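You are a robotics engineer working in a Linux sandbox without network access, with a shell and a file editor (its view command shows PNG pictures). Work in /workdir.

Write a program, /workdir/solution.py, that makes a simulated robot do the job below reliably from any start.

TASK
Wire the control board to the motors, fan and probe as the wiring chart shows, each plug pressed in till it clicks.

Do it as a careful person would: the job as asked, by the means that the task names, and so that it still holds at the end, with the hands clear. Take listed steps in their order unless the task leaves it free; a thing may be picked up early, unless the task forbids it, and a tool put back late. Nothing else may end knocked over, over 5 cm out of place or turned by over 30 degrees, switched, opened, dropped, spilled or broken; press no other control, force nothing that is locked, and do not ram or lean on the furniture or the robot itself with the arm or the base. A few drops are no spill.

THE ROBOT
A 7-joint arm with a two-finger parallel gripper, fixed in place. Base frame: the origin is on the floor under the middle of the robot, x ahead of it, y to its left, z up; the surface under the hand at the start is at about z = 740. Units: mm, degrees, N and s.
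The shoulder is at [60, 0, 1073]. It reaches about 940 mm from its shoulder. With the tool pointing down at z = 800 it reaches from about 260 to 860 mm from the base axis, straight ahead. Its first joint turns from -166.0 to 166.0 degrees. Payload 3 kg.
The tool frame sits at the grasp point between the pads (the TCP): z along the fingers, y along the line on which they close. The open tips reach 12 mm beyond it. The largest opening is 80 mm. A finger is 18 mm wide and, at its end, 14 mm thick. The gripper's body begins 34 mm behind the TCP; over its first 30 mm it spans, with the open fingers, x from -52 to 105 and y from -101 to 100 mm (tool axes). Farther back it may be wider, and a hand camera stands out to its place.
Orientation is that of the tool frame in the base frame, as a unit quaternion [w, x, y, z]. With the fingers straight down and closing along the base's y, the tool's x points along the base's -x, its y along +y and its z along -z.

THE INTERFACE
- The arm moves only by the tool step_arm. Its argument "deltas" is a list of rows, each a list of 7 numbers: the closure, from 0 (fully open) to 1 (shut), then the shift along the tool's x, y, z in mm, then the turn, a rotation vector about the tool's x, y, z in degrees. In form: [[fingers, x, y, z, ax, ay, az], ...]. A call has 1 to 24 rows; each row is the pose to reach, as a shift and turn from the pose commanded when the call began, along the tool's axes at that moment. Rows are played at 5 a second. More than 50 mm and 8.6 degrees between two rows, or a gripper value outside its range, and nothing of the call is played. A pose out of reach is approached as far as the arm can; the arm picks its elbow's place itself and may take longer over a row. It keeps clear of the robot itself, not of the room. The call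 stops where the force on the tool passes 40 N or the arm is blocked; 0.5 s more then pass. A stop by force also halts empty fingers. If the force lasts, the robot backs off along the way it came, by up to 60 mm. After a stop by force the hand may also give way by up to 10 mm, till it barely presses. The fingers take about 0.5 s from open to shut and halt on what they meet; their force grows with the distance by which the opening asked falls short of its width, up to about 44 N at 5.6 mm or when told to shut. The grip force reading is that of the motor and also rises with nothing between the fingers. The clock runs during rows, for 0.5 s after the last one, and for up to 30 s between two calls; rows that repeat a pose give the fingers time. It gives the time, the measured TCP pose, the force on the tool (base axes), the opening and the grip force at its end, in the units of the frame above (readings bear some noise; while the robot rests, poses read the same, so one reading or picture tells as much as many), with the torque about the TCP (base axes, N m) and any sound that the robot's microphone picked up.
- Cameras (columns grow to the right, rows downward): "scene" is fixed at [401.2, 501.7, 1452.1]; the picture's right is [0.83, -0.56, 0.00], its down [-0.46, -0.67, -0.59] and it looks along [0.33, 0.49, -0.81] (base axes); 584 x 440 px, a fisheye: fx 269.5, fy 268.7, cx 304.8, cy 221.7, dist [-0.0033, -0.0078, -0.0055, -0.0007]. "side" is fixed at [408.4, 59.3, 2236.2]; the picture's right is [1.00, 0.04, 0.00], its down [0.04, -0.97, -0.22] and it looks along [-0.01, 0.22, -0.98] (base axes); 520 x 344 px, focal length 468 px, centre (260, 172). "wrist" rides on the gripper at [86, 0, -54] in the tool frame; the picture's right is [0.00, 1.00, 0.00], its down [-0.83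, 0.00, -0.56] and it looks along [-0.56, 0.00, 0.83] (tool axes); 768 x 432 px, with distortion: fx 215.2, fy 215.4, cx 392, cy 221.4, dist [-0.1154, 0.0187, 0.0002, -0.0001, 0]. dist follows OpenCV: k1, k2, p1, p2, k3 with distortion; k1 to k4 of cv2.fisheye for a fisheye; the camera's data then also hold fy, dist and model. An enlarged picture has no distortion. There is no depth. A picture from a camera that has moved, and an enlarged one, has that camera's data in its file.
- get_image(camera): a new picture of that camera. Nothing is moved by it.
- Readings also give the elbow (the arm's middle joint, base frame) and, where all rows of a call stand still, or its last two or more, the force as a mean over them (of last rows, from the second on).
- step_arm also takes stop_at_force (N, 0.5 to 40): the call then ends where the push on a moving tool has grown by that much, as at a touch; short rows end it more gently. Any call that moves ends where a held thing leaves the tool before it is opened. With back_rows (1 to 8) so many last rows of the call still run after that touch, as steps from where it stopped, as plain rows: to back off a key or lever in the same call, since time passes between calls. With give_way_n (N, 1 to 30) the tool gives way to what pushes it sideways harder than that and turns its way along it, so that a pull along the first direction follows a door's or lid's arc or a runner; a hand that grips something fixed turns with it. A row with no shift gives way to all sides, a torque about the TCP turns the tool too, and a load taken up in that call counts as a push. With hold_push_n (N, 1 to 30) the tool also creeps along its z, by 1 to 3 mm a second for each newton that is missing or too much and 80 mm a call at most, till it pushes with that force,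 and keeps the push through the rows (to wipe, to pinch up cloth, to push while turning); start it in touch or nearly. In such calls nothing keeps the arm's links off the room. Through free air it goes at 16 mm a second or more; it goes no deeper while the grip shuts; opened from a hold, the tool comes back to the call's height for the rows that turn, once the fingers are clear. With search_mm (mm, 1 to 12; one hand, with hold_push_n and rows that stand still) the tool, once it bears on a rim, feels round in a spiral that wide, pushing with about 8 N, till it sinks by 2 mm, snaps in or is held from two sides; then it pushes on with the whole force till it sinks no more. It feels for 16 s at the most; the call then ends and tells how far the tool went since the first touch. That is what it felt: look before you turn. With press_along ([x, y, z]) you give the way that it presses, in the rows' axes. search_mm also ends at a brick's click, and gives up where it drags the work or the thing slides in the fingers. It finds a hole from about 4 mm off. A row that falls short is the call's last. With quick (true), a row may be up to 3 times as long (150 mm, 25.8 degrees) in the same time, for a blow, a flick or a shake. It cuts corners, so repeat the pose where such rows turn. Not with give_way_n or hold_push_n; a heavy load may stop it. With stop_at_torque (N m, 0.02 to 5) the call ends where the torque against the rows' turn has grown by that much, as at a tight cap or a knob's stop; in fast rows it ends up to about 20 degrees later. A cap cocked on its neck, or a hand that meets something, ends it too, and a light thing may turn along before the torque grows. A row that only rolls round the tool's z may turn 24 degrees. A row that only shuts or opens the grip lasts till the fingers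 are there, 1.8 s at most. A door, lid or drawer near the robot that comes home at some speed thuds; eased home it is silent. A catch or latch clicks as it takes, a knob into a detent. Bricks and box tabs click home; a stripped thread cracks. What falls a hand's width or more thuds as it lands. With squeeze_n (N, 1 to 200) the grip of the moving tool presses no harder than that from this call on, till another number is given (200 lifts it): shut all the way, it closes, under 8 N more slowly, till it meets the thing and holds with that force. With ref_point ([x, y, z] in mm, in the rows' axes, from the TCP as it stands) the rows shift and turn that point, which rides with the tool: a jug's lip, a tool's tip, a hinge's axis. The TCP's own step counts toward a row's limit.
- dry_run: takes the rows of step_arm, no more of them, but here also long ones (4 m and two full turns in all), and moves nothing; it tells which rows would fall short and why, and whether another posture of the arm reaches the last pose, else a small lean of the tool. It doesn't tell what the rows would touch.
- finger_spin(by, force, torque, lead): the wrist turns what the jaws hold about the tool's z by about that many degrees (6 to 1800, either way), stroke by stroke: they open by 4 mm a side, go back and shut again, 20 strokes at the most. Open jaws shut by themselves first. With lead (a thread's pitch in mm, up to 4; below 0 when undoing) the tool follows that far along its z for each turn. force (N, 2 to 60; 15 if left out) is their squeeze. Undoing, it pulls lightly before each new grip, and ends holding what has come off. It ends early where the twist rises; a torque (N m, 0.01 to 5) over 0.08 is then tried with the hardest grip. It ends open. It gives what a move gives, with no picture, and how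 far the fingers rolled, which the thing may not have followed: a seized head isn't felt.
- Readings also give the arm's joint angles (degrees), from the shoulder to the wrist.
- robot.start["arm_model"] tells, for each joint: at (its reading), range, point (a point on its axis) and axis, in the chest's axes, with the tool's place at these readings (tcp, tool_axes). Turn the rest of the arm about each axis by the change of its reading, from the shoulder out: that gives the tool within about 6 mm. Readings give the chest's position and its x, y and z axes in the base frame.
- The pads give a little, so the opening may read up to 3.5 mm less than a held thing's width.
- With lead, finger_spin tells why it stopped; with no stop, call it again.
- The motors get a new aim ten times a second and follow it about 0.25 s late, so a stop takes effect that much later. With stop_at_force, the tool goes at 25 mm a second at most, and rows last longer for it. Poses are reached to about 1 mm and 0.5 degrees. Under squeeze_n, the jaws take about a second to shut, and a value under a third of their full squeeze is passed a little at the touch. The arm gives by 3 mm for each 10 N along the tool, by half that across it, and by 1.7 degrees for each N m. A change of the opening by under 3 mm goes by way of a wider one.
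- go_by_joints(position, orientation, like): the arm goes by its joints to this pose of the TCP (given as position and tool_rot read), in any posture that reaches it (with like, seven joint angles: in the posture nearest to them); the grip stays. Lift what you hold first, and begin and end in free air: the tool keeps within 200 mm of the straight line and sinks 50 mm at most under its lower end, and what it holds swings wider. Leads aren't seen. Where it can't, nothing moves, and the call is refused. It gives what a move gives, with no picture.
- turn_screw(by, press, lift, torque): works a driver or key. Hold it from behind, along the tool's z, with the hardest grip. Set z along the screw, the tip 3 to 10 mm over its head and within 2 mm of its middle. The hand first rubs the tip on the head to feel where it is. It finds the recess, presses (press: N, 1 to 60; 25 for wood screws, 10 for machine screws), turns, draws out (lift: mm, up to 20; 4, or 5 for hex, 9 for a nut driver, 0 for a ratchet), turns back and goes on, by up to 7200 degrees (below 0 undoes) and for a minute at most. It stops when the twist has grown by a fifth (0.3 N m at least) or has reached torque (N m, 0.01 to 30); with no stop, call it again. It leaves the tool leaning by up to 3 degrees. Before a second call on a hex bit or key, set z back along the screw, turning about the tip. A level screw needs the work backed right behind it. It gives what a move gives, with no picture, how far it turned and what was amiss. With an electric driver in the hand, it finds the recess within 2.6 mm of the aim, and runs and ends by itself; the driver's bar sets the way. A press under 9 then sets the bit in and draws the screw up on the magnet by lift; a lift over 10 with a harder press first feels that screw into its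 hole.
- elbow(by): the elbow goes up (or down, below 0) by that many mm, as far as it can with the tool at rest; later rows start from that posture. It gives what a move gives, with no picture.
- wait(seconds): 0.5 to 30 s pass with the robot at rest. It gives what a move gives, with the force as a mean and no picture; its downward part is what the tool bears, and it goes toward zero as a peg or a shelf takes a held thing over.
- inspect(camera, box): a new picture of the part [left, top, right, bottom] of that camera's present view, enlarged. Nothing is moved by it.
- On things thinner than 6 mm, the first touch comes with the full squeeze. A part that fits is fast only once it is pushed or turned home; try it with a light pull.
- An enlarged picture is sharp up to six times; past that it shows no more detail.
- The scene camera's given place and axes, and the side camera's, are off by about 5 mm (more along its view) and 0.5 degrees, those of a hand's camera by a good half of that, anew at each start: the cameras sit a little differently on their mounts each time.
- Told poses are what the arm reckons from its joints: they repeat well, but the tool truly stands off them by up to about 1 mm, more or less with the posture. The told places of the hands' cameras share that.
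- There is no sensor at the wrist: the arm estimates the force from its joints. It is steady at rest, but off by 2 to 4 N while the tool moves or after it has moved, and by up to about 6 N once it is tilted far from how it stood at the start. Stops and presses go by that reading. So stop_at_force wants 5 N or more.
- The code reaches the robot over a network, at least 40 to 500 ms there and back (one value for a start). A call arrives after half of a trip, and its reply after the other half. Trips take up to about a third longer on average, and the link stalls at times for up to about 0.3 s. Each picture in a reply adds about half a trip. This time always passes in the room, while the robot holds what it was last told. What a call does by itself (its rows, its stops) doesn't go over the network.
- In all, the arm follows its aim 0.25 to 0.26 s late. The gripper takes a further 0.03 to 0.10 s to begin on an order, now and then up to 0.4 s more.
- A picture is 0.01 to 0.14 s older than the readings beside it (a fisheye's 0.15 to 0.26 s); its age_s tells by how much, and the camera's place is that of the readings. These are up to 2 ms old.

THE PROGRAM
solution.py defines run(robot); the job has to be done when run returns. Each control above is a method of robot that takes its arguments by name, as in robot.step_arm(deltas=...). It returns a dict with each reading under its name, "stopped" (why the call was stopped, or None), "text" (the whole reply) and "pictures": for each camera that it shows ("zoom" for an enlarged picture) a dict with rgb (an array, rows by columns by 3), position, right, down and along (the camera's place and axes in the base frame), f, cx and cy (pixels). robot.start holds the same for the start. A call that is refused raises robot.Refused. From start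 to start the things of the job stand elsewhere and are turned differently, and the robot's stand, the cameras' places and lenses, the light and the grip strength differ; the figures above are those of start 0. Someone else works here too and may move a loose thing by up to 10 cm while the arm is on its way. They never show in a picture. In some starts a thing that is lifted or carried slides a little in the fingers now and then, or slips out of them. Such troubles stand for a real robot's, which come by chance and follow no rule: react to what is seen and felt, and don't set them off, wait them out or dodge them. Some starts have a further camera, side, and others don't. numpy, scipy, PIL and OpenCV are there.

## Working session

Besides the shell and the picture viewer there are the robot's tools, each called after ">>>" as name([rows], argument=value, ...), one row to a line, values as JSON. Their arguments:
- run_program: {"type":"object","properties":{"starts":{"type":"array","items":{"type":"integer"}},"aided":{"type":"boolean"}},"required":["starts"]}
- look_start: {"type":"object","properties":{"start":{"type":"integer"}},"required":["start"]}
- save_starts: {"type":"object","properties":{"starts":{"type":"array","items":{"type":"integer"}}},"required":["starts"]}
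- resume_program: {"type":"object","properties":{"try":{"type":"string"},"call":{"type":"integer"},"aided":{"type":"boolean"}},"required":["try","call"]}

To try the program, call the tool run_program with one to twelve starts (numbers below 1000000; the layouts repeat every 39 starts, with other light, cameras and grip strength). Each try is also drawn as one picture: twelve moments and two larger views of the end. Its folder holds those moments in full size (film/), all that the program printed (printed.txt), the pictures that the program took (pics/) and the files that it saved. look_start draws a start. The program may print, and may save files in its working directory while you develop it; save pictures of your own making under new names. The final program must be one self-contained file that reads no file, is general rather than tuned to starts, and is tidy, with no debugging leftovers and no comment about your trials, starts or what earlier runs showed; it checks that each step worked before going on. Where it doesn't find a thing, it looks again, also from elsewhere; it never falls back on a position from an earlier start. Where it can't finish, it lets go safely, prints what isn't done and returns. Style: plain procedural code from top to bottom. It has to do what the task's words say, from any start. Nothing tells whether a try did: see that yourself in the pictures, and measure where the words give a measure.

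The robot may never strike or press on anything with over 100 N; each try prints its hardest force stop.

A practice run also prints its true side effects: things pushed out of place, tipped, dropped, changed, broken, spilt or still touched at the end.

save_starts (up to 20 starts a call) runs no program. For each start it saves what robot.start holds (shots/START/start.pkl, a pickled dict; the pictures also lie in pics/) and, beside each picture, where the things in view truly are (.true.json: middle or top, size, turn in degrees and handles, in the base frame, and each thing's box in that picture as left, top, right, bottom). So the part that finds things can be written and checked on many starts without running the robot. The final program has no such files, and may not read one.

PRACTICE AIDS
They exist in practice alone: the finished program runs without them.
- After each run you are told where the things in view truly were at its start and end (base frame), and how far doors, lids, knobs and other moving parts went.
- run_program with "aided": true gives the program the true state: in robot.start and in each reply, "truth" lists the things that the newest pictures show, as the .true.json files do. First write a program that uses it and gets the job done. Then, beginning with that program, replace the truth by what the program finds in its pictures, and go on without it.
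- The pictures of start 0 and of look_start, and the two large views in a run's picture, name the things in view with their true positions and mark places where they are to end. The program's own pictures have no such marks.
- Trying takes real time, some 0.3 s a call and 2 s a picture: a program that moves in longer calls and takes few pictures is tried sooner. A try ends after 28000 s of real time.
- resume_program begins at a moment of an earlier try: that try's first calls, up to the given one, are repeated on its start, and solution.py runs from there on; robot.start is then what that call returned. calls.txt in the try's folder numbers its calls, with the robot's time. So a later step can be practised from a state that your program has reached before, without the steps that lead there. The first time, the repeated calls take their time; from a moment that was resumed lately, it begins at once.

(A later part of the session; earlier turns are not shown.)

```bash
cd /workdir && ls && wc -l src/*.py && cat mk.sh && cat src/a_base.py
```

```text
boards.pkl
cal.pkl
dev.py
e1.py
e2.py
e3.py
e4.py
e5.py
e6.py
e7.py
e8.py
ed.py
ev.sh
kin.py
lay.pkl
lay.py
lg.sh
lib.py
m1.npy
m1.py
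mk.sh
mont.py
mv.py
pics
res.py
runs
shots
slip.py
solution.py
src
src_009
src_012
src_015
start0
sv.py
t1.py
t10.py
t11.py
t12.py
t13.py
t14.py
t15.py
t16.py
t17.py
t18.py
t19.py
t2.py
t20.py
t3.py
t4.py
t5.py
t6.py
t7.py
t8.py
t9.py
v
  366 src/a_base.py
  182 src/b_survey.py
  175 src/c_leads.py
  594 src/d_work.py
   29 src/dbg.py
    5 src/devrun.py
 1351 total
cd /workdir; cat src/a_base.py src/dbg.py src/[b-z]_*.py $1 src/devrun.py > solution.py; python -c "import solution"
"""Wire the control board to the motors, the fan and the probe as the wiring chart shows."""
import cv2
import numpy as np
from scipy import ndimage
from scipy.optimize import least_squares, linear_sum_assignment
from scipy.sparse.csgraph import dijkstra
from scipy.spatial import cKDTree
from scipy.spatial.transform import Rotation

UP = np.array([0.0, 0.0, 1.0])
TABLE_Z = 740.0

# The parts, in mm. A frame is (origin, axes); for the board and the rail, x runs to the right and y away
# from the robot, and the origin lies amid the row of socket mouths.
BOARD_MOUTH_Z, RAIL_MOUTH_Z = 28.0, 36.0
BOARD_SOCKETS = {"X": (-45, 0), "Y": (-15, 0), "Z": (15, 0), "FEED": (45, 0), "FAN": (-58, -40), "PROBE": (58, -40)}
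PLUG_WIDTH = {"X": 15, "Y": 15, "Z": 15, "FEED": 15, "FAN": 11, "PROBE": 13}
NAMES = list(BOARD_SOCKETS)
ENDS = [(name, part) for name in NAMES for part in ("rail", "board")]
PLUG_THICKNESS = 10
ROUNDING = 0.8
PAD_GIVE = 0.9
RAIL_SOCKETS = ((-180, 11), (-108, 15), (-36, 15), (36, 15), (108, 15), (180, 13))
LEANS = {"rail": (25, 15, 35, 45), "board": (45, 48, 51), "table": (15, 0, 30)}
HAND_BOXES = (((-20, -101, -50), (20, 101, -34)), ((-32, -103, -105), (32, 103, -45)), ((-52, -15, -90), (-20, 15, -46)),
              ((70, -15, -85), (106, 15, -49)), ((30, -15, -105), (106, 15, -65)), ((-55, -55, -260), (55, 55, -105)))

state = {}


class Trouble(Exception):
    """A step did not work out."""


# ---------------------------------------------------------------- geometry

def unit(v):
    v = np.asarray(v, float)
    return v / np.maximum(np.linalg.norm(v, axis=-1, keepdims=True), 1e-9)


def length(v):
    return np.linalg.norm(v, axis=-1)


def turned(rotvec):
    return Rotation.from_rotvec(rotvec, degrees=True).as_matrix()


def turn_of(axes):
    return Rotation.from_matrix(axes).as_rotvec(degrees=True)


def bearing(v):
    return float(np.degrees(np.arctan2(v[1], v[0])))


def toward(angle):
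    return np.array([np.cos(np.radians(angle)), np.sin(np.radians(angle)), 0.0])


def wrapped(angle):
    return (angle + 180) % 360 - 180


def out_of(frame, points):
    return frame[0] + np.asarray(points, float) @ frame[1].T


def into(frame, points):
    return (np.asarray(points, float) - frame[0]) @ frame[1]


def chained(outer, inner):
    return out_of(outer, inner[0]), outer[1] @ inner[1]


def inverse(frame):
    return -frame[0] @ frame[1], frame[1].T


def shifted(frame, by):
    return frame[0] + by, frame[1]


def at_level(frame, z):
    return np.r_[frame[0][:2], z], frame[1]


def between(a, b, share):
    return a[0] + (b[0] - a[0]) * share, a[1] @ turned(turn_of(a[1].T @ b[1]) * share)


def apart(a, b, shifts, turn):
    """Whether two frames differ by more than the shifts along the first one's axes, or by more than the turn."""
    return length(into(a, b[0]) / shifts) > 1 or length(turn_of(a[1].T @ b[1])) > turn


def tool_axes(heading, pitch):
    """The hand camera looks toward the heading; a positive pitch swings the fingers that way too."""
    return turned(UP * heading) @ turned([0, 180 - pitch, 0])


def grid(*ranges):
    return np.stack(np.meshgrid(*ranges, indexing="ij"), -1).astype(float)


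# ---------------------------------------------------------------- cameras

def camera_of(picture, mount_error=None):
    """The camera's frame; the hand camera's is reckoned from the tool, with its calibration."""
    axes = np.array([picture["right"], picture["down"], picture["along"]]).T
    if "tool" not in picture:
        return np.array(picture["position"], float), axes
    error = state["mount_error"] if mount_error is None else mount_error
    return chained((picture["tool"][0], axes), (state["mount"][0] @ state["mount"][1] + error[:3], turned(error[3:6])))


def project(picture, points, camera=None):
    """Pixels of points in the base frame; what lies behind the lens falls far outside the picture."""
    seen = into(camera or camera_of(picture), points)
    flat = seen[..., :2] / np.maximum(seen[..., 2:], 1e-3)
    r = length(flat)[..., None] + 1e-9
    k = picture.get("dist")
    if picture.get("model") == "fisheye":
        t = np.arctan(r)
        flat = flat * t * (1 + k[0] * t ** 2 + k[1] * t ** 4 + k[2] * t ** 6 + k[3] * t ** 8) / r
    elif k is not None:
        r = np.minimum(r, 5)
        flat = flat * (1 + k[0] * r ** 2 + k[1] * r ** 4 + k[4] * r ** 6)
    pixels = flat * [picture["f"], picture.get("fy", picture["f"])] + [picture["cx"], picture["cy"]]
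    return np.where(seen[..., 2:] > 1, np.clip(pixels, -9999, 9999), -9999)


def in_view(picture, pixels, rim=1):
    rows, columns = picture["rgb"].shape[:2]
    return ((pixels >= rim) & (pixels <= np.array([columns, rows]) - 1 - rim)).all(-1)


def sample(image, pixels):
    return ndimage.map_coordinates(np.asarray(image, np.float32), [pixels[..., 1], pixels[..., 0]], order=1)


def unwarp(picture, points):
    pixels = project(picture, points).astype(np.float32)
    return cv2.remap(picture["rgb"], pixels[..., 0], pixels[..., 1], cv2.INTER_LINEAR)


def blurred(image, sigma):
    return cv2.GaussianBlur(np.asarray(image, np.float32), (0, 0), sigma)


def photo(robot, points=None):
    """A picture from the hand: the whole view, or enlarged around the points."""
    if points is None:
        return dict(robot.get_image(camera="wrist")["pictures"]["wrist"], tool=tool_pose())
    lens = state["lens"]
    size = np.array(lens["rgb"].shape[1::-1])
    pixels = np.clip(project(lens, np.reshape(points, (-1, 3)), chained(tool_pose(), state["mount"])), 0, size)
    half = size / 2 * np.clip((np.ptp(pixels, axis=0) / size).max(), 1 / 6, 1)
    middle = np.clip((pixels.min(0) + pixels.max(0)) / 2, half, size - half)
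    box = [int(v) for v in np.r_[middle - half, middle + half]]
    return dict(robot.inspect(camera="wrist", box=box)["pictures"]["zoom"], tool=tool_pose())


def around(point, reach):
    return point + np.vstack([np.eye(3), -np.eye(3)]) * reach


def view_pose(target, heading, pitch, distance):
    """The tool pose that has the target well in view, beside the fingers."""
    axes = tool_axes(heading, pitch)
    return target - axes @ (state["mount"][0] + unit([-0.45, 0, 0.89]) * distance), axes


# ---------------------------------------------------------------- the arm

def arm_poses(angles):
    """For rows of joint angles: the tool's places and axes, and the joints' places and axes."""
    model = state["arm"]
    axes = np.tile(np.eye(3), (len(angles), 1, 1))
    offset = np.tile(state["chest"], (len(angles), 1))
    places, ways = [], []
    for turn, point, way in zip(np.radians(angles - model["at"]).T, np.array(model["point"]), unit(model["axis"])):
        places.append(axes @ point + offset)
        ways.append(axes @ way)
        cross, turn = np.cross(np.eye(3), way), turn[:, None, None]
        axes = axes @ (np.eye(3) + np.sin(turn) * cross + (1 - np.cos(turn)) * (cross @ cross))
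        offset = places[-1] - axes @ point
    return axes @ model["tcp"] + offset, axes @ np.transpose(model["tool_axes"]), np.stack(places, 1), np.stack(ways, 1)


def jacobians(tcp, places, ways):
    return np.concatenate([np.cross(ways, tcp[:, None] - places) / 300, ways], 2).transpose(0, 2, 1)


def joint_room(angles):
    limits = np.array(state["arm"]["range"])
    return np.minimum(angles - limits[:, 0], limits[:, 1] - angles).min(-1)


def solve_arm(pose, angles, slack):
    """Joint angles that reach the pose, sought from each row: within the limits, the elbow up and off the mast."""
    for _ in range(20):
        tcp, axes, places, ways = arm_poses(angles)
        miss = np.c_[(pose[0] - tcp) / 300, np.radians(turn_of(pose[1] @ axes.transpose(0, 2, 1)))]
        if np.abs(miss).max() < 3e-4:
            break
        jacobian = jacobians(tcp, places, ways)
        square = jacobian @ jacobian.transpose(0, 2, 1) + 1e-3 * np.eye(6)
        step = np.degrees(jacobian.transpose(0, 2, 1) @ np.linalg.solve(square, miss[..., None]))[..., 0]
        angles = angles + step * np.minimum(1, 25 / np.abs(step).max(1, keepdims=True).clip(1e-9))
    middle = np.mean(state["arm"]["range"], 1)
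    angles = wrapped(angles - middle) + middle
    x, y, z = places[:, 3].T + 3 * slack
    upright = (z > TABLE_Z + 280) & (x > np.where(y > 0, -70, -150)) & (np.abs(angles[:, 2]) < 95 + slack)
    unfolded = (angles[:, 3] > 30) & (angles[:, 3] < 165 + slack)
    return angles[(np.abs(miss).max(1) < 2e-3) & (joint_room(angles) > 3 - slack) & upright & unfolded]


def postures(pose):
    """An even spread of the postures that reach the pose, and how awkward each is."""
    azimuth, chance = bearing(pose[0] - state["chest"]), np.random.default_rng(0)
    angles = solve_arm(pose, chance.uniform([azimuth - 90, -10, -70, 50, -160, -20, -200],
                                            [azimuth + 90, 80, 70, 150, 160, 100, 110], (100, 7)), 20)
    if len(angles):
        angles = solve_arm(pose, chance.choice(angles, 300) + chance.normal(0, 20, (300, 7)), 0)
    if not len(angles):
        return angles, np.zeros(0)
    tcp, _, places, ways = arm_poses(angles)
    freedom = np.linalg.svd(jacobians(tcp, places, ways), compute_uv=False)[:, -1]
    behind = np.maximum(0, np.where(places[:, 3, 1] > 0, 100, 20) - places[:, 3, 0])
    cost = (12 / joint_room(angles)) ** 2 + (0.06 / freedom) ** 2 + (angles[:, 2] / 80) ** 2 + (behind / 90) ** 2
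    kept = []
    for k in np.argsort(cost):
        if length(angles[kept] - angles[k]).min(initial=99) > 13:
            kept.append(k)
    return angles[kept], cost[kept]


def strain(pose):
    """How awkward the best posture for the pose is; 99 where there is none."""
    return postures(pose)[1].min(initial=99)


def move_costs(a, b, first, second, usual):
    """For each pair of postures at two poses: a cost for the joints' travel, and for straying near the table."""
    change = second - first[:, None]
    usual += 0.15 * length(b[0] - a[0]) + 0.4 * length(turn_of(a[1].T @ b[1]))
    cost = 0.5 + (length(change) / usual) ** 2
    for share in (0.2, 0.5, 0.8):
        place, axes = between(a, b, share)
        tcp, tool, _, _ = arm_poses((first[:, None] + change * share).reshape(-1, 7))
        stray = length((tcp - place) * [1, 1, 2]) + 60 * length(tool[:, 2] - axes[2])
        cost += (stray.reshape(cost.shape) / (20 + 0.5 * max(0, place[2] - TABLE_Z - 80))) ** 4
    return cost


def plan_moves(poses, later=()):
    """The smoothest run of postures from here through the poses and the later ones; clear of the table, the arm
    may change its posture on the spot. Returns the cost and the (pose, posture) steps, without the later ones."""
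    stops = [tool_pose(), tool_pose(), *poses, *later]
    layers = [(joint_angles()[None], 0)] + [postures(pose) for pose in stops[1:]]
    layer_of = np.concatenate([np.full(len(layer[0]), k) for k, layer in enumerate(layers)])
    links = [(0, 2)] + [(k - 1, k) for k in range(1, len(stops))]
    links += [(k, k) for k in range(1, len(stops)) if stops[k][0][2] > TABLE_Z + 65]
    graph = np.zeros((len(layer_of), len(layer_of)))
    for a, b in links:
        costs = move_costs(stops[a], stops[b], layers[a][0], layers[b][0], 150 if a < b == 2 else 60)
        graph[np.ix_(layer_of == a, layer_of == b)] = costs + layers[b][1]
    total, previous = dijkstra(graph, indices=0, return_predecessors=True)
    total[layer_of < len(stops) - 1] = np.inf
    angles, node, steps = np.vstack([layer[0] for layer in layers]), total.argmin(), []
    while node > 0:
        if layer_of[node] < len(poses) + 2:
            steps.insert(0, (stops[layer_of[node]], angles[node]))
        node = previous[node]
    return total.min(), steps


def note(reply):
    state["reply"] = reply
    state["heard"] += str(reply.get("heard", ""))
    DBGREPLY(reply)
    if state["held"] and abs(held_width() - state["held"]["width"]) > state["held"]["play"]:
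        state["held"] = None
        raise Trouble("the lead slipped from the fingers")
    return reply


def tool_pose():
    reply = state["reply"]
    return np.array(reply["position"], float), Rotation.from_quat(np.roll(reply["tool_rot"], -1)).as_matrix()


def joint_angles():
    return np.array(state["reply"]["joint angles"], float)


def swing_to(robot, pose, posture, splits=3):
    """One move by the joints. Where the arm finds no way, it is made in halves, and a short one in a straight line."""
    orientation = np.roll(Rotation.from_matrix(pose[1]).as_quat(), 1)
    try:
        note(robot.go_by_joints(position=pose[0].tolist(), orientation=orientation.tolist(), like=posture.tolist()))
    except robot.Refused:
        DBG("REFUSED", np.round(posture))
        if splits and np.abs(posture - joint_angles()).max() > 35:
            halfway = (posture + joint_angles()) / 2
            tcp, axes, _, _ = arm_poses(halfway[None])
            swing_to(robot, (tcp[0], axes[0]), halfway, splits - 1)
            swing_to(robot, pose, posture, splits - 1)
        else:
            glide(robot, [pose])
    if apart(pose, tool_pose(), 15, 15):
        raise Trouble("the arm was stopped on its way")


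def follow(robot, poses, later=()):
    """Go through the poses by the joints, in postures that suit the later ones too."""
    cost, steps = plan_moves(poses, later)
    DBG("plan", cost, len(poses), len(steps))
    if not steps:
        raise Trouble("a place is out of reach")
    for pose, posture in steps:
        swing_to(robot, pose, posture)


def glide(robot, poses, step=35.0, **options):
    """Move in straight lines through the poses. False where the arm was stopped on the way."""
    here, path = tool_pose(), []
    for a, b in zip([here] + poses, poses):
        count = int(max(length(b[0] - a[0]) / step, length(turn_of(a[1].T @ b[1])) / 7)) + 1
        path += [between(a, b, (k + 1) / count) for k in range(count)]
    for first in range(0, len(path), 24):
        part = path[first:first + 24]
        rows = [[state["closure"], *into(here, place).tolist(), *turn_of(here[1].T @ axes).tolist()] for place, axes in part]
        if note(robot.step_arm(deltas=rows, **options))["stopped"]:
            return False
        here = part[-1]
    return True


def glide_freely(robot, poses, step):
    if not glide(robot, poses, step):
        raise Trouble("the hand was stopped on its way")


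def set_fingers(robot, opening, squeeze=200):
    state["closure"] = 1 - opening / 80
    note(robot.step_arm(deltas=[[state["closure"], 0, 0, 0, 0, 0, 0]] * 2, squeeze_n=squeeze))


def held_width():
    return state["reply"]["gripper_width"] + PAD_GIVE


def go_look(robot, target, heading, pitch, distance):
    """Bring the camera to bear on the target, from a flatter angle where the arm is too short."""
    outward = bearing(target - state["chest"])
    for way, lean in ((heading, 0), (heading, 12), (outward, 12), (outward, 25), (outward, 40)):
        pose = view_pose(target, way, pitch + lean, distance)
        if strain(pose) < 10:
            return follow(robot, [pose])
    raise Trouble("no view of the place")
```

```bash
cd /workdir && cat src/b_survey.py src/dbg.py src/devrun.py dev.py ed.py mont.py
```

```text
# ---------------------------------------------------------------- the board and the rail

def mouths_of(part):
    """(frame, plug width) of each socket: x along the mouth, z out of it."""
    if part == "board":
        return [((np.array([x, y, 0.0]), np.eye(3)), PLUG_WIDTH[name]) for name, (x, y) in BOARD_SOCKETS.items()]
    return [((np.array([x, 0.0, 0.0]), turned([90, 0, 0])), width) for x, width in RAIL_SOCKETS]


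def board_guesses(picture):
    """Green patches of about the board's size, as (misfit, frame)."""
    cells = grid(np.arange(-300, 950, 2.5), np.arange(-950, 950, 2.5), [TABLE_Z + 18])[:, :, 0]
    red, green, blue = unwarp(picture, cells).astype(np.float32).transpose(2, 0, 1) + 1
    mask = (green > 1.35 * red) & (green > 1.1 * blue) & (blue > 0.9 * red) & (green > 25)
    mask = cv2.morphologyEx(mask.astype(np.uint8), cv2.MORPH_CLOSE, np.ones((5, 5)))
    guesses = []
    for outline in cv2.findContours(mask, cv2.RETR_EXTERNAL, cv2.CHAIN_APPROX_SIMPLE)[0]:
        corners = cells[outline[:, 0, 1], outline[:, 0, 0], :2].astype(np.float32)
        (x, y), (long, short), angle = cv2.minAreaRect(corners)
        if long < short:
            long, short, angle = short, long, angle + 90
        if toward(angle + 90)[:2] @ [x, y] < 0:
            angle += 180
        misfit = abs(long - 150) + abs(short - 95)
        if misfit < 70:
            middle = np.array([x, y, TABLE_Z + BOARD_MOUTH_Z])
            guesses.append((misfit, (middle + toward(angle + 90) * 27, turned(UP * angle))))
    return guesses


def match_sockets(pictures, part, guess, reach, swivel):
    """Search around the guess for the part's pattern of dark mouths in pale rims: (score, frame)."""
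    cells = grid(np.arange(-reach[0] - 185, reach[0] + 186), np.arange(-reach[1] - 70, reach[1] + 71), [0])[:, :, 0]
    facing = mouths_of(part)[0][0][1]
    scores = {width: 0 for width in (11, 13, 15)}
    for picture in pictures:
        red, camera = blurred(picture["rgb"][..., 0], 1.0), camera_of(picture)

        def shade(x, y):
            return sample(red, project(picture, out_of(guess, cells + facing @ [x, y, 0]), camera))

        long_sides = np.min([shade(x, y) for x in (-3, 3) for y in (-6, 6)], 0)
        for width in scores:
            rim = np.min([long_sides, shade(-width / 2 - 0.4, 0), shade(width / 2 + 0.4, 0)], 0)
            hole = np.max([shade(x * (width / 2 - 3), y) for x in (-1, 1) for y in (-1.5, 1.5)], 0)
            scores[width] += np.clip((rim - hole) / (rim + hole + 20), 0, 0.4) / len(pictures)
    best = 0.0, guess
    shifts = grid(np.arange(-reach[0], reach[0] + 1), np.arange(-reach[1], reach[1] + 1), [0]).reshape(-1, 3)
    for angle in np.arange(-swivel, swivel + 0.1, 0.4):
        axes = turned(UP * angle)
        total = sum(sample(scores[width], (shifts + axes @ mouth[0] - cells[0, 0])[:, 1::-1])
                    for mouth, width in mouths_of(part)) / 6
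        if total.max() > best[0]:
            best = float(total.max()), chained(guess, (shifts[total.argmax()], axes))
    return best


def mouth_edges(picture, part, frame, reach):
    """Where the mouths' edges show: model points, their pixels, and weights across the edge (mm per pixel)."""
    light = blurred(picture["rgb"][..., 0], 0.8) ** 2
    camera = camera_of(picture)
    steps = np.linspace(-reach, reach, 41)
    found = [np.zeros((0, 7))]
    for mouth, width in mouths_of(part):
        half = np.array([width / 2 - 1.12, 3.88, 0])
        outward = np.repeat([[1, 0, 0], [-1, 0, 0], [0, 1, 0], [0, -1, 0]], 6, 0)
        along = outward[:, [1, 0, 2]]
        points = out_of(mouth, (outward + along * np.tile(np.linspace(-0.75, 0.75, 6), 4)[:, None]) * half)
        lines = points[:, None] + (outward @ mouth[1].T)[:, None] * steps[:, None]
        pixels = project(picture, out_of(frame, lines), camera)
        if not in_view(picture, pixels).all():
            continue
        profile = sample(light, pixels)
        peak = np.gradient(ndimage.gaussian_filter1d(profile, 2, axis=1), axis=1).argmax(1)
        clear = (profile[:, -1] > 1.6 * profile[:, 0] + 100) & (peak > 1) & (peak < 39)
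        tangent = project(picture, out_of(frame, points + along @ mouth[1].T * 0.1), camera) - pixels[:, 20]
        across = unit(tangent[:, ::-1] * [1, -1]) * length(out_of(frame, mouth[0]) - camera[0]) / picture["f"]
        if clear.sum() >= 14:
            found.append(np.c_[points, pixels[np.arange(24), peak], across][clear])
    return np.vstack(found)


def edge_misfit(picture, camera, frame, edges):
    return ((project(picture, out_of(frame, edges[:, :3]), camera) - edges[:, 3:5]) * edges[:, 5:]).sum(1)


def nudged(frame, move):
    return chained(frame, (move[:3], turned(UP * move[3])))


def view_of(picture, part):
    """A view is (part, picture, edges of the mouths); the edges are sought ever more closely."""
    frame = match_sockets([picture], part, state[part], (12, 12), 1.2)[1]
    for reach in (3.0, 2.0, 1.0, 0.5):
        edges = mouth_edges(picture, part, frame, reach)
        fit = least_squares(lambda x: np.r_[edge_misfit(picture, camera_of(picture), nudged(frame, x), edges), x * 0.02],
                            np.zeros(4), loss="soft_l1", f_scale=0.15)
        frame = nudged(frame, fit.x)
    return part, picture, edges


def adjust(views):
    """Fit the parts' frames and the camera's seat on the hand to the views. False where too few are clear."""
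    parts = sorted({view[0] for view in views})
    views = [view for view in views if len(view[2]) >= 40]
    if any(sum(view[0] == part for view in views) < 2 for part in parts):
        return False

    def frames(x):
        return {part: nudged(state[part], move) for part, move in zip(parts, x[6:].reshape(-1, 4))}

    def misfit(x):
        return np.concatenate([edge_misfit(picture, camera_of(picture, x), frames(x)[part], edges)
                               for part, picture, edges in views] + [x[:3] * 0.02, x[3:6] * 0.3, x[6:] * 0.005])

    fit = least_squares(misfit, np.r_[state["mount_error"], np.zeros(4 * len(parts))], loss="soft_l1", f_scale=0.3)
    state.update(frames(fit.x), mount_error=fit.x[:6])
    DBG("adjust", [len(v[2]) for v in views], np.round(np.median(np.abs(fit.fun)), 3), np.round(fit.x[:6], 2))
    return True


def ahead():
    """The bearing from the board to the rail."""
    return bearing(state["board"][1][:, 1])


def find_board(robot):
    pictures = list(robot.start["pictures"].values())
    azimuth = bearing(tool_pose()[0])
    for sweep in (0, -40, 40, -80, 80, 0):
        guesses = sorted((guess for picture in pictures for guess in board_guesses(picture)), key=lambda g: g[0])
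        for _, guess in guesses[:3]:
            go_look(robot, out_of(guess, [0, -20, 0]), bearing(guess[1][:, 1]), -8, 230)
            picture = photo(robot, out_of(guess, grid([-110, 110], [-85, 45], [0])))
            score, frame = match_sockets([picture], "board", guess, (40, 40), 16)
            DBG("board", round(score, 2), np.round(frame[0], 1), np.round(guess[0], 1))
            if score > 0.16:
                state["board"] = frame
                return view_of(picture, "board")
        go_look(robot, toward(azimuth + sweep) * 520 + UP * TABLE_Z, azimuth + sweep, -15, 380)
        pictures = [photo(robot), robot.get_image(camera="scene")["pictures"]["scene"]]
    raise Trouble("the control board was not found")


def survey(robot):
    """Find the board and the rail, and calibrate the hand camera on their sockets."""
    views = [find_board(robot)]
    for looks in (((-70, -40), (0, 15), (90, -40), (160, -15)), ((-30, 12), (30, -25), (95, 10))):
        for swivel, pitch in looks:
            go_look(robot, out_of(state["board"], [0, -20, 0]), ahead() + swivel, pitch, 190)
            views.append(view_of(photo(robot, out_of(state["board"], grid([-78, 78], [-58, 18], [0]))), "board"))
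        if adjust(views):
            break
    else:
        raise Trouble("the board's sockets were not made out")
    guess = shifted(state["board"], toward(ahead()) * 125 + UP * (RAIL_MOUTH_Z - BOARD_MOUTH_Z))
    for pitch, distance in ((20, 220), (12, 190), (27, 250)):
        pictures = []
        for side in (100, -100):
            go_look(robot, out_of(guess, [side, 0, 0]), ahead(), pitch, distance)
            pictures.append(photo(robot, out_of(guess, grid([side - 160, side + 160], [-40, 40], [0]))))
        score, state["rail"] = match_sockets(pictures, "rail", guess, (120, 60), 12)
        DBG("rail", round(score, 2))
        if score > 0.06 and adjust(views + [view_of(picture, "rail") for picture in pictures]):
            break
    else:
        raise Trouble("the rail's sockets were not made out")
    state["table"] = (state["board"][0][2] - BOARD_MOUTH_Z + state["rail"][0][2] - RAIL_MOUTH_Z) / 2
    DBG("frames", np.round(state["board"][0], 2), round(ahead(), 2), np.round(into(state["board"], state["rail"][0]), 2), round(bearing(state["rail"][1][:, 1]) - ahead(), 2))
    return pictures


def begin(robot):
    start = robot.start
    state.clear()
    state.update(reply=start, arm=start["arm_model"], chest=np.array(start["chest position"], float),
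                 mount_error=np.zeros(6), closure=0.0, heard="", white=np.ones(3), hues=np.array([46, 134, 220, 272, 3, 20]))
    state.update(held=None, plugged=set(), misses={name: [] for name in NAMES}, sideways=dict.fromkeys(NAMES, 0))
    state["lens"] = start["pictures"].get("wrist") or robot.get_image(camera="wrist")["pictures"]["wrist"]
    state["mount"] = chained(inverse(tool_pose()), camera_of(state["lens"]))


import pickle
CALLS=[0]; LIMIT=[620]; PICS=[]
def DBG(*a):
    with np.printoptions(precision=1,suppress=True,linewidth=200), open('dbg.txt','a') as f:
        print(f"[{CALLS[0]} {state['reply'].get('clock')}]",*[round(float(x),2) if isinstance(x,(float,np.floating)) else x for x in a],file=f)
def DBGREPLY(r):
    x={k:v for k,v in r.items() if k not in ('stopped','text','clock','position','tool_rot','wrist_force','mean force','moment','gripper_width','gripper_force','joint angles','elbow',"joints allow a turn about the tool's z of",'chest position','chest axes','pictures','truth')}
    DBG('   .',into(state['board'],r['position'])+[0,0,28] if 'board' in state else '','F',np.array(r['wrist_force']),'w',r['gripper_width'],np.round(r['joint angles']).astype(int),*(['STOP',r['stopped']] if r['stopped'] else []),*(['EXTRA',x] if x else []))
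def DBGPIC(robot,tag):
    for cam in ('scene','wrist'):
        cv2.imwrite(f's{CALLS[0]:03d}_{tag}.jpg',robot.get_image(camera=cam)['pictures'][cam]['rgb'][...,::-1])
def DBGMAP(im,pictures):
    cv2.imwrite(f'm{CALLS[0]:03d}.jpg',np.ascontiguousarray(im.swapaxes(0,1)[::-1,:,::-1]))
    pickle.dump([dict(p,rgb=cv2.imencode('.png',p['rgb'])[1]) for p in pictures],open(f'o{CALLS[0]:03d}.pkl','wb'))
def DBGKEEP(tag,p,*more):
    pickle.dump((tag,dict(p,rgb=cv2.imencode('.png',p['rgb'])[1]),more),open(f'k{CALLS[0]:03d}_{tag}.pkl','wb'))
def DBGSTATE():
    DBG('STATE'); pickle.dump({k:v for k,v in state.items()},open(f'state{CALLS[0]:03d}.pkl','wb'))
class Limit(BaseException): pass
class DBGRobot:
    def __init__(s,r): s.r=r; s.start=r.start; s.Refused=r.Refused
    def __getattr__(s,n):
        def f(**k):
            CALLS[0]+=1; s.n=s.__dict__.get('n',0)+1
            if s.n>LIMIT[0]: raise Limit
            return getattr(s.r,n)(**k)
        return f



_run=run
def run(robot):
    try: _run(robot)
    except Limit: print('call limit',len(state['plugged']))
import glob,pickle,json,time,sys
from mont import *
for f in sorted(glob.glob('/workdir/src/[a-z]_*.py')): exec(compile(open(f).read(),f,'exec'))
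np.set_printoptions(precision=2,suppress=True,linewidth=190)
LOG=[]
def DBG(*a): LOG.append(a)
def draw_plug(p,fr,w,im=None,col=(255,0,255)):
    im=p['rgb'].copy() if im is None else im
    for b in ((-10,10,-w/2,w/2,-5,5),(10,17,-w/2+1.5,w/2-1.5,-3.5,3.5)):
        px=(project(p,out_of(fr,grid(b[:2],b[2:4],b[4:]).reshape(8,3)))*16).astype(int)
        for i in range(8):
            for j in (1,2,4):
                if not i&j: cv2.line(im,tuple(px[i]),tuple(px[i|j]),col,1,cv2.LINE_AA,4)
    return im
def truths(s):
    T=[]
    for f in glob.glob(f'/workdir/shots/{s%39}/pics/*.true.json'):
        t=json.load(open(f)); T+=t['things'] if isinstance(t,dict) else t
    return T
def kept(run,pat='k*'):
    o=[]
    for f in sorted(glob.glob(f'/workdir/runs/{run}/{pat}.pkl')):
        tag,p,more=pickle.load(open(f,'rb')); p['rgb']=cv2.imdecode(p['rgb'],1); p['file']=f.split('/')[-1][:-4]; o.append((p,*more))
    return o
def load_state(run,k=0):
    state.update(pickle.load(open(sorted(glob.glob(f'/workdir/runs/{run}/state*.pkl'))[k],'rb')))
def zooms(run):
    "call number -> picture, from the run's own pics"
    calls=[int(l.split()[0]) for l in open(f'/workdir/runs/{run}/calls.txt') if l.split()[-1] in ('inspect',)]
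    fs=sorted(glob.glob(f'/workdir/runs/{run}/pics/*_zoom.png'),key=lambda f:int(f.split('/')[-1].split('_')[0]))
    return dict(zip(calls[-len(fs):],fs))
def loadpic(f): return dict(json.load(open(f[:-3]+'json')),rgb=cv2.imread(f)[...,::-1].copy(),on_hand=True)
PAL=np.array([[255,255,0],[0,255,0],[0,90,255],[200,0,255],[255,0,0],[255,140,0],[0,0,0]],np.uint8)
def topv(im): return np.ascontiguousarray(im.swapaxes(0,1)[::-1])
RP={"FAN": -180, "Y": -108, "X": -36, "FEED": 36, "Z": 108, "PROBE": 180}
def layout(k):
    load_state('009_start2',1); B=pickle.load(open('/workdir/boards.pkl','rb'))[k]
    st=pickle.load(open(f'/workdir/shots/{k}/start.pkl','rb'))
    state.update(board=(B[0],B[1]),chest=B[2],arm=st['arm_model'],reply=st,table=740.)
    state.update({'plugged':set(),'held width':None}); state['rail']=(out_of(state['board'],[0,120,8]),B[1])
def put(pose,q=None):
    if q is None: q=postures(pose)[0][0]
    state['reply']=dict(state['reply'],position=pose[0],tool_rot=np.roll(Rotation.from_matrix(pose[1]).as_quat(),1)); state['reply']['joint angles']=q
def stray_of(steps):
    a,qa=tool_pose(),joint_angles(); o=[]
    for b,qb in steps:
        S=np.linspace(0,1,11); tcp=arm_poses(qa+S[:,None]*(qb-qa))[0]; d=tcp-(a[0]+S[:,None]*(b[0]-a[0])); o.append((length(d).max(),d[:,2].min(),np.abs(qb-qa).max())); a,qa=b,qb
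    return np.array(o)
def survey_pics(run,n=7):
    load_state(run,0)
    fs=sorted(glob.glob(f'/workdir/runs/{run}/pics/*_zoom.png'),key=lambda f:int(f.split('/')[-1].split('_')[0]))[:n]
    P=[]
    for f in fs:
        p=loadpic(f); p['tool']=chained(camera_of(p),inverse(state['mount'])); P.append(p)
    return P
def state_at(run,call):
    fs=sorted(glob.glob(f'/workdir/runs/{run}/state*.pkl')); f=[f for f in fs if int(f[-7:-4])<=call][-1]; state.update(pickle.load(open(f,'rb')))
def table_at(run,call):
    global go_look,photo,DBGMAP
    P=pickle.load(open(f'/workdir/runs/{run}/o{call:03d}.pkl','rb')); P=[dict(p,rgb=cv2.imdecode(p['rgb'],1)) for p in P]
    keep=go_look,photo; go_look=lambda *a:None; photo=lambda *a:P.pop(0); DBGMAP=lambda *a:None
    t=overview(None,0); go_look,photo=keep; return t
def sub(f,a,b):
    f='/workdir/src/'+{'a':'a_base','b':'b_survey','c':'c_leads','d':'d_work'}.get(f,f)+'.py'
    s=open(f).read(); assert s.count(a)==1,(a,s.count(a)); open(f,'w').write(s.replace(a,b))

def span(f,a,b,new):
    f='/workdir/src/'+{'a':'a_base','b':'b_survey','c':'c_leads','d':'d_work'}.get(f,f)+'.py'
    s=open(f).read(); i=s.index(a); j=s.index(b,i+1); open(f,'w').write(s[:i]+new+s[j:])
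import cv2,numpy as np
def mont(ims,name='/workdir/v/a.png',cols=3,w=512,h=None,rgb=True,labels=None):
    h=h or int(w*ims[0].shape[0]/ims[0].shape[1]); o=[]
    for k,i in enumerate(ims):
        if i.ndim==2: i=np.dstack([i]*3)
        s=min(w/i.shape[1],h/i.shape[0]); j=cv2.resize(i,(int(i.shape[1]*s),int(i.shape[0]*s)),interpolation=cv2.INTER_AREA if s<1 else cv2.INTER_CUBIC)
        c=np.zeros((h,w,3),np.uint8); c[:j.shape[0],:j.shape[1]]=j[...,::-1] if rgb else j
        cv2.putText(c,str(labels[k] if labels else k),(3,15),0,.5,(0,255,255),1); o.append(c)
    while len(o)%cols: o.append(o[0]*0)
    cv2.imwrite(name,np.vstack([np.hstack(o[i:i+cols]) for i in range(0,len(o),cols)]))
```

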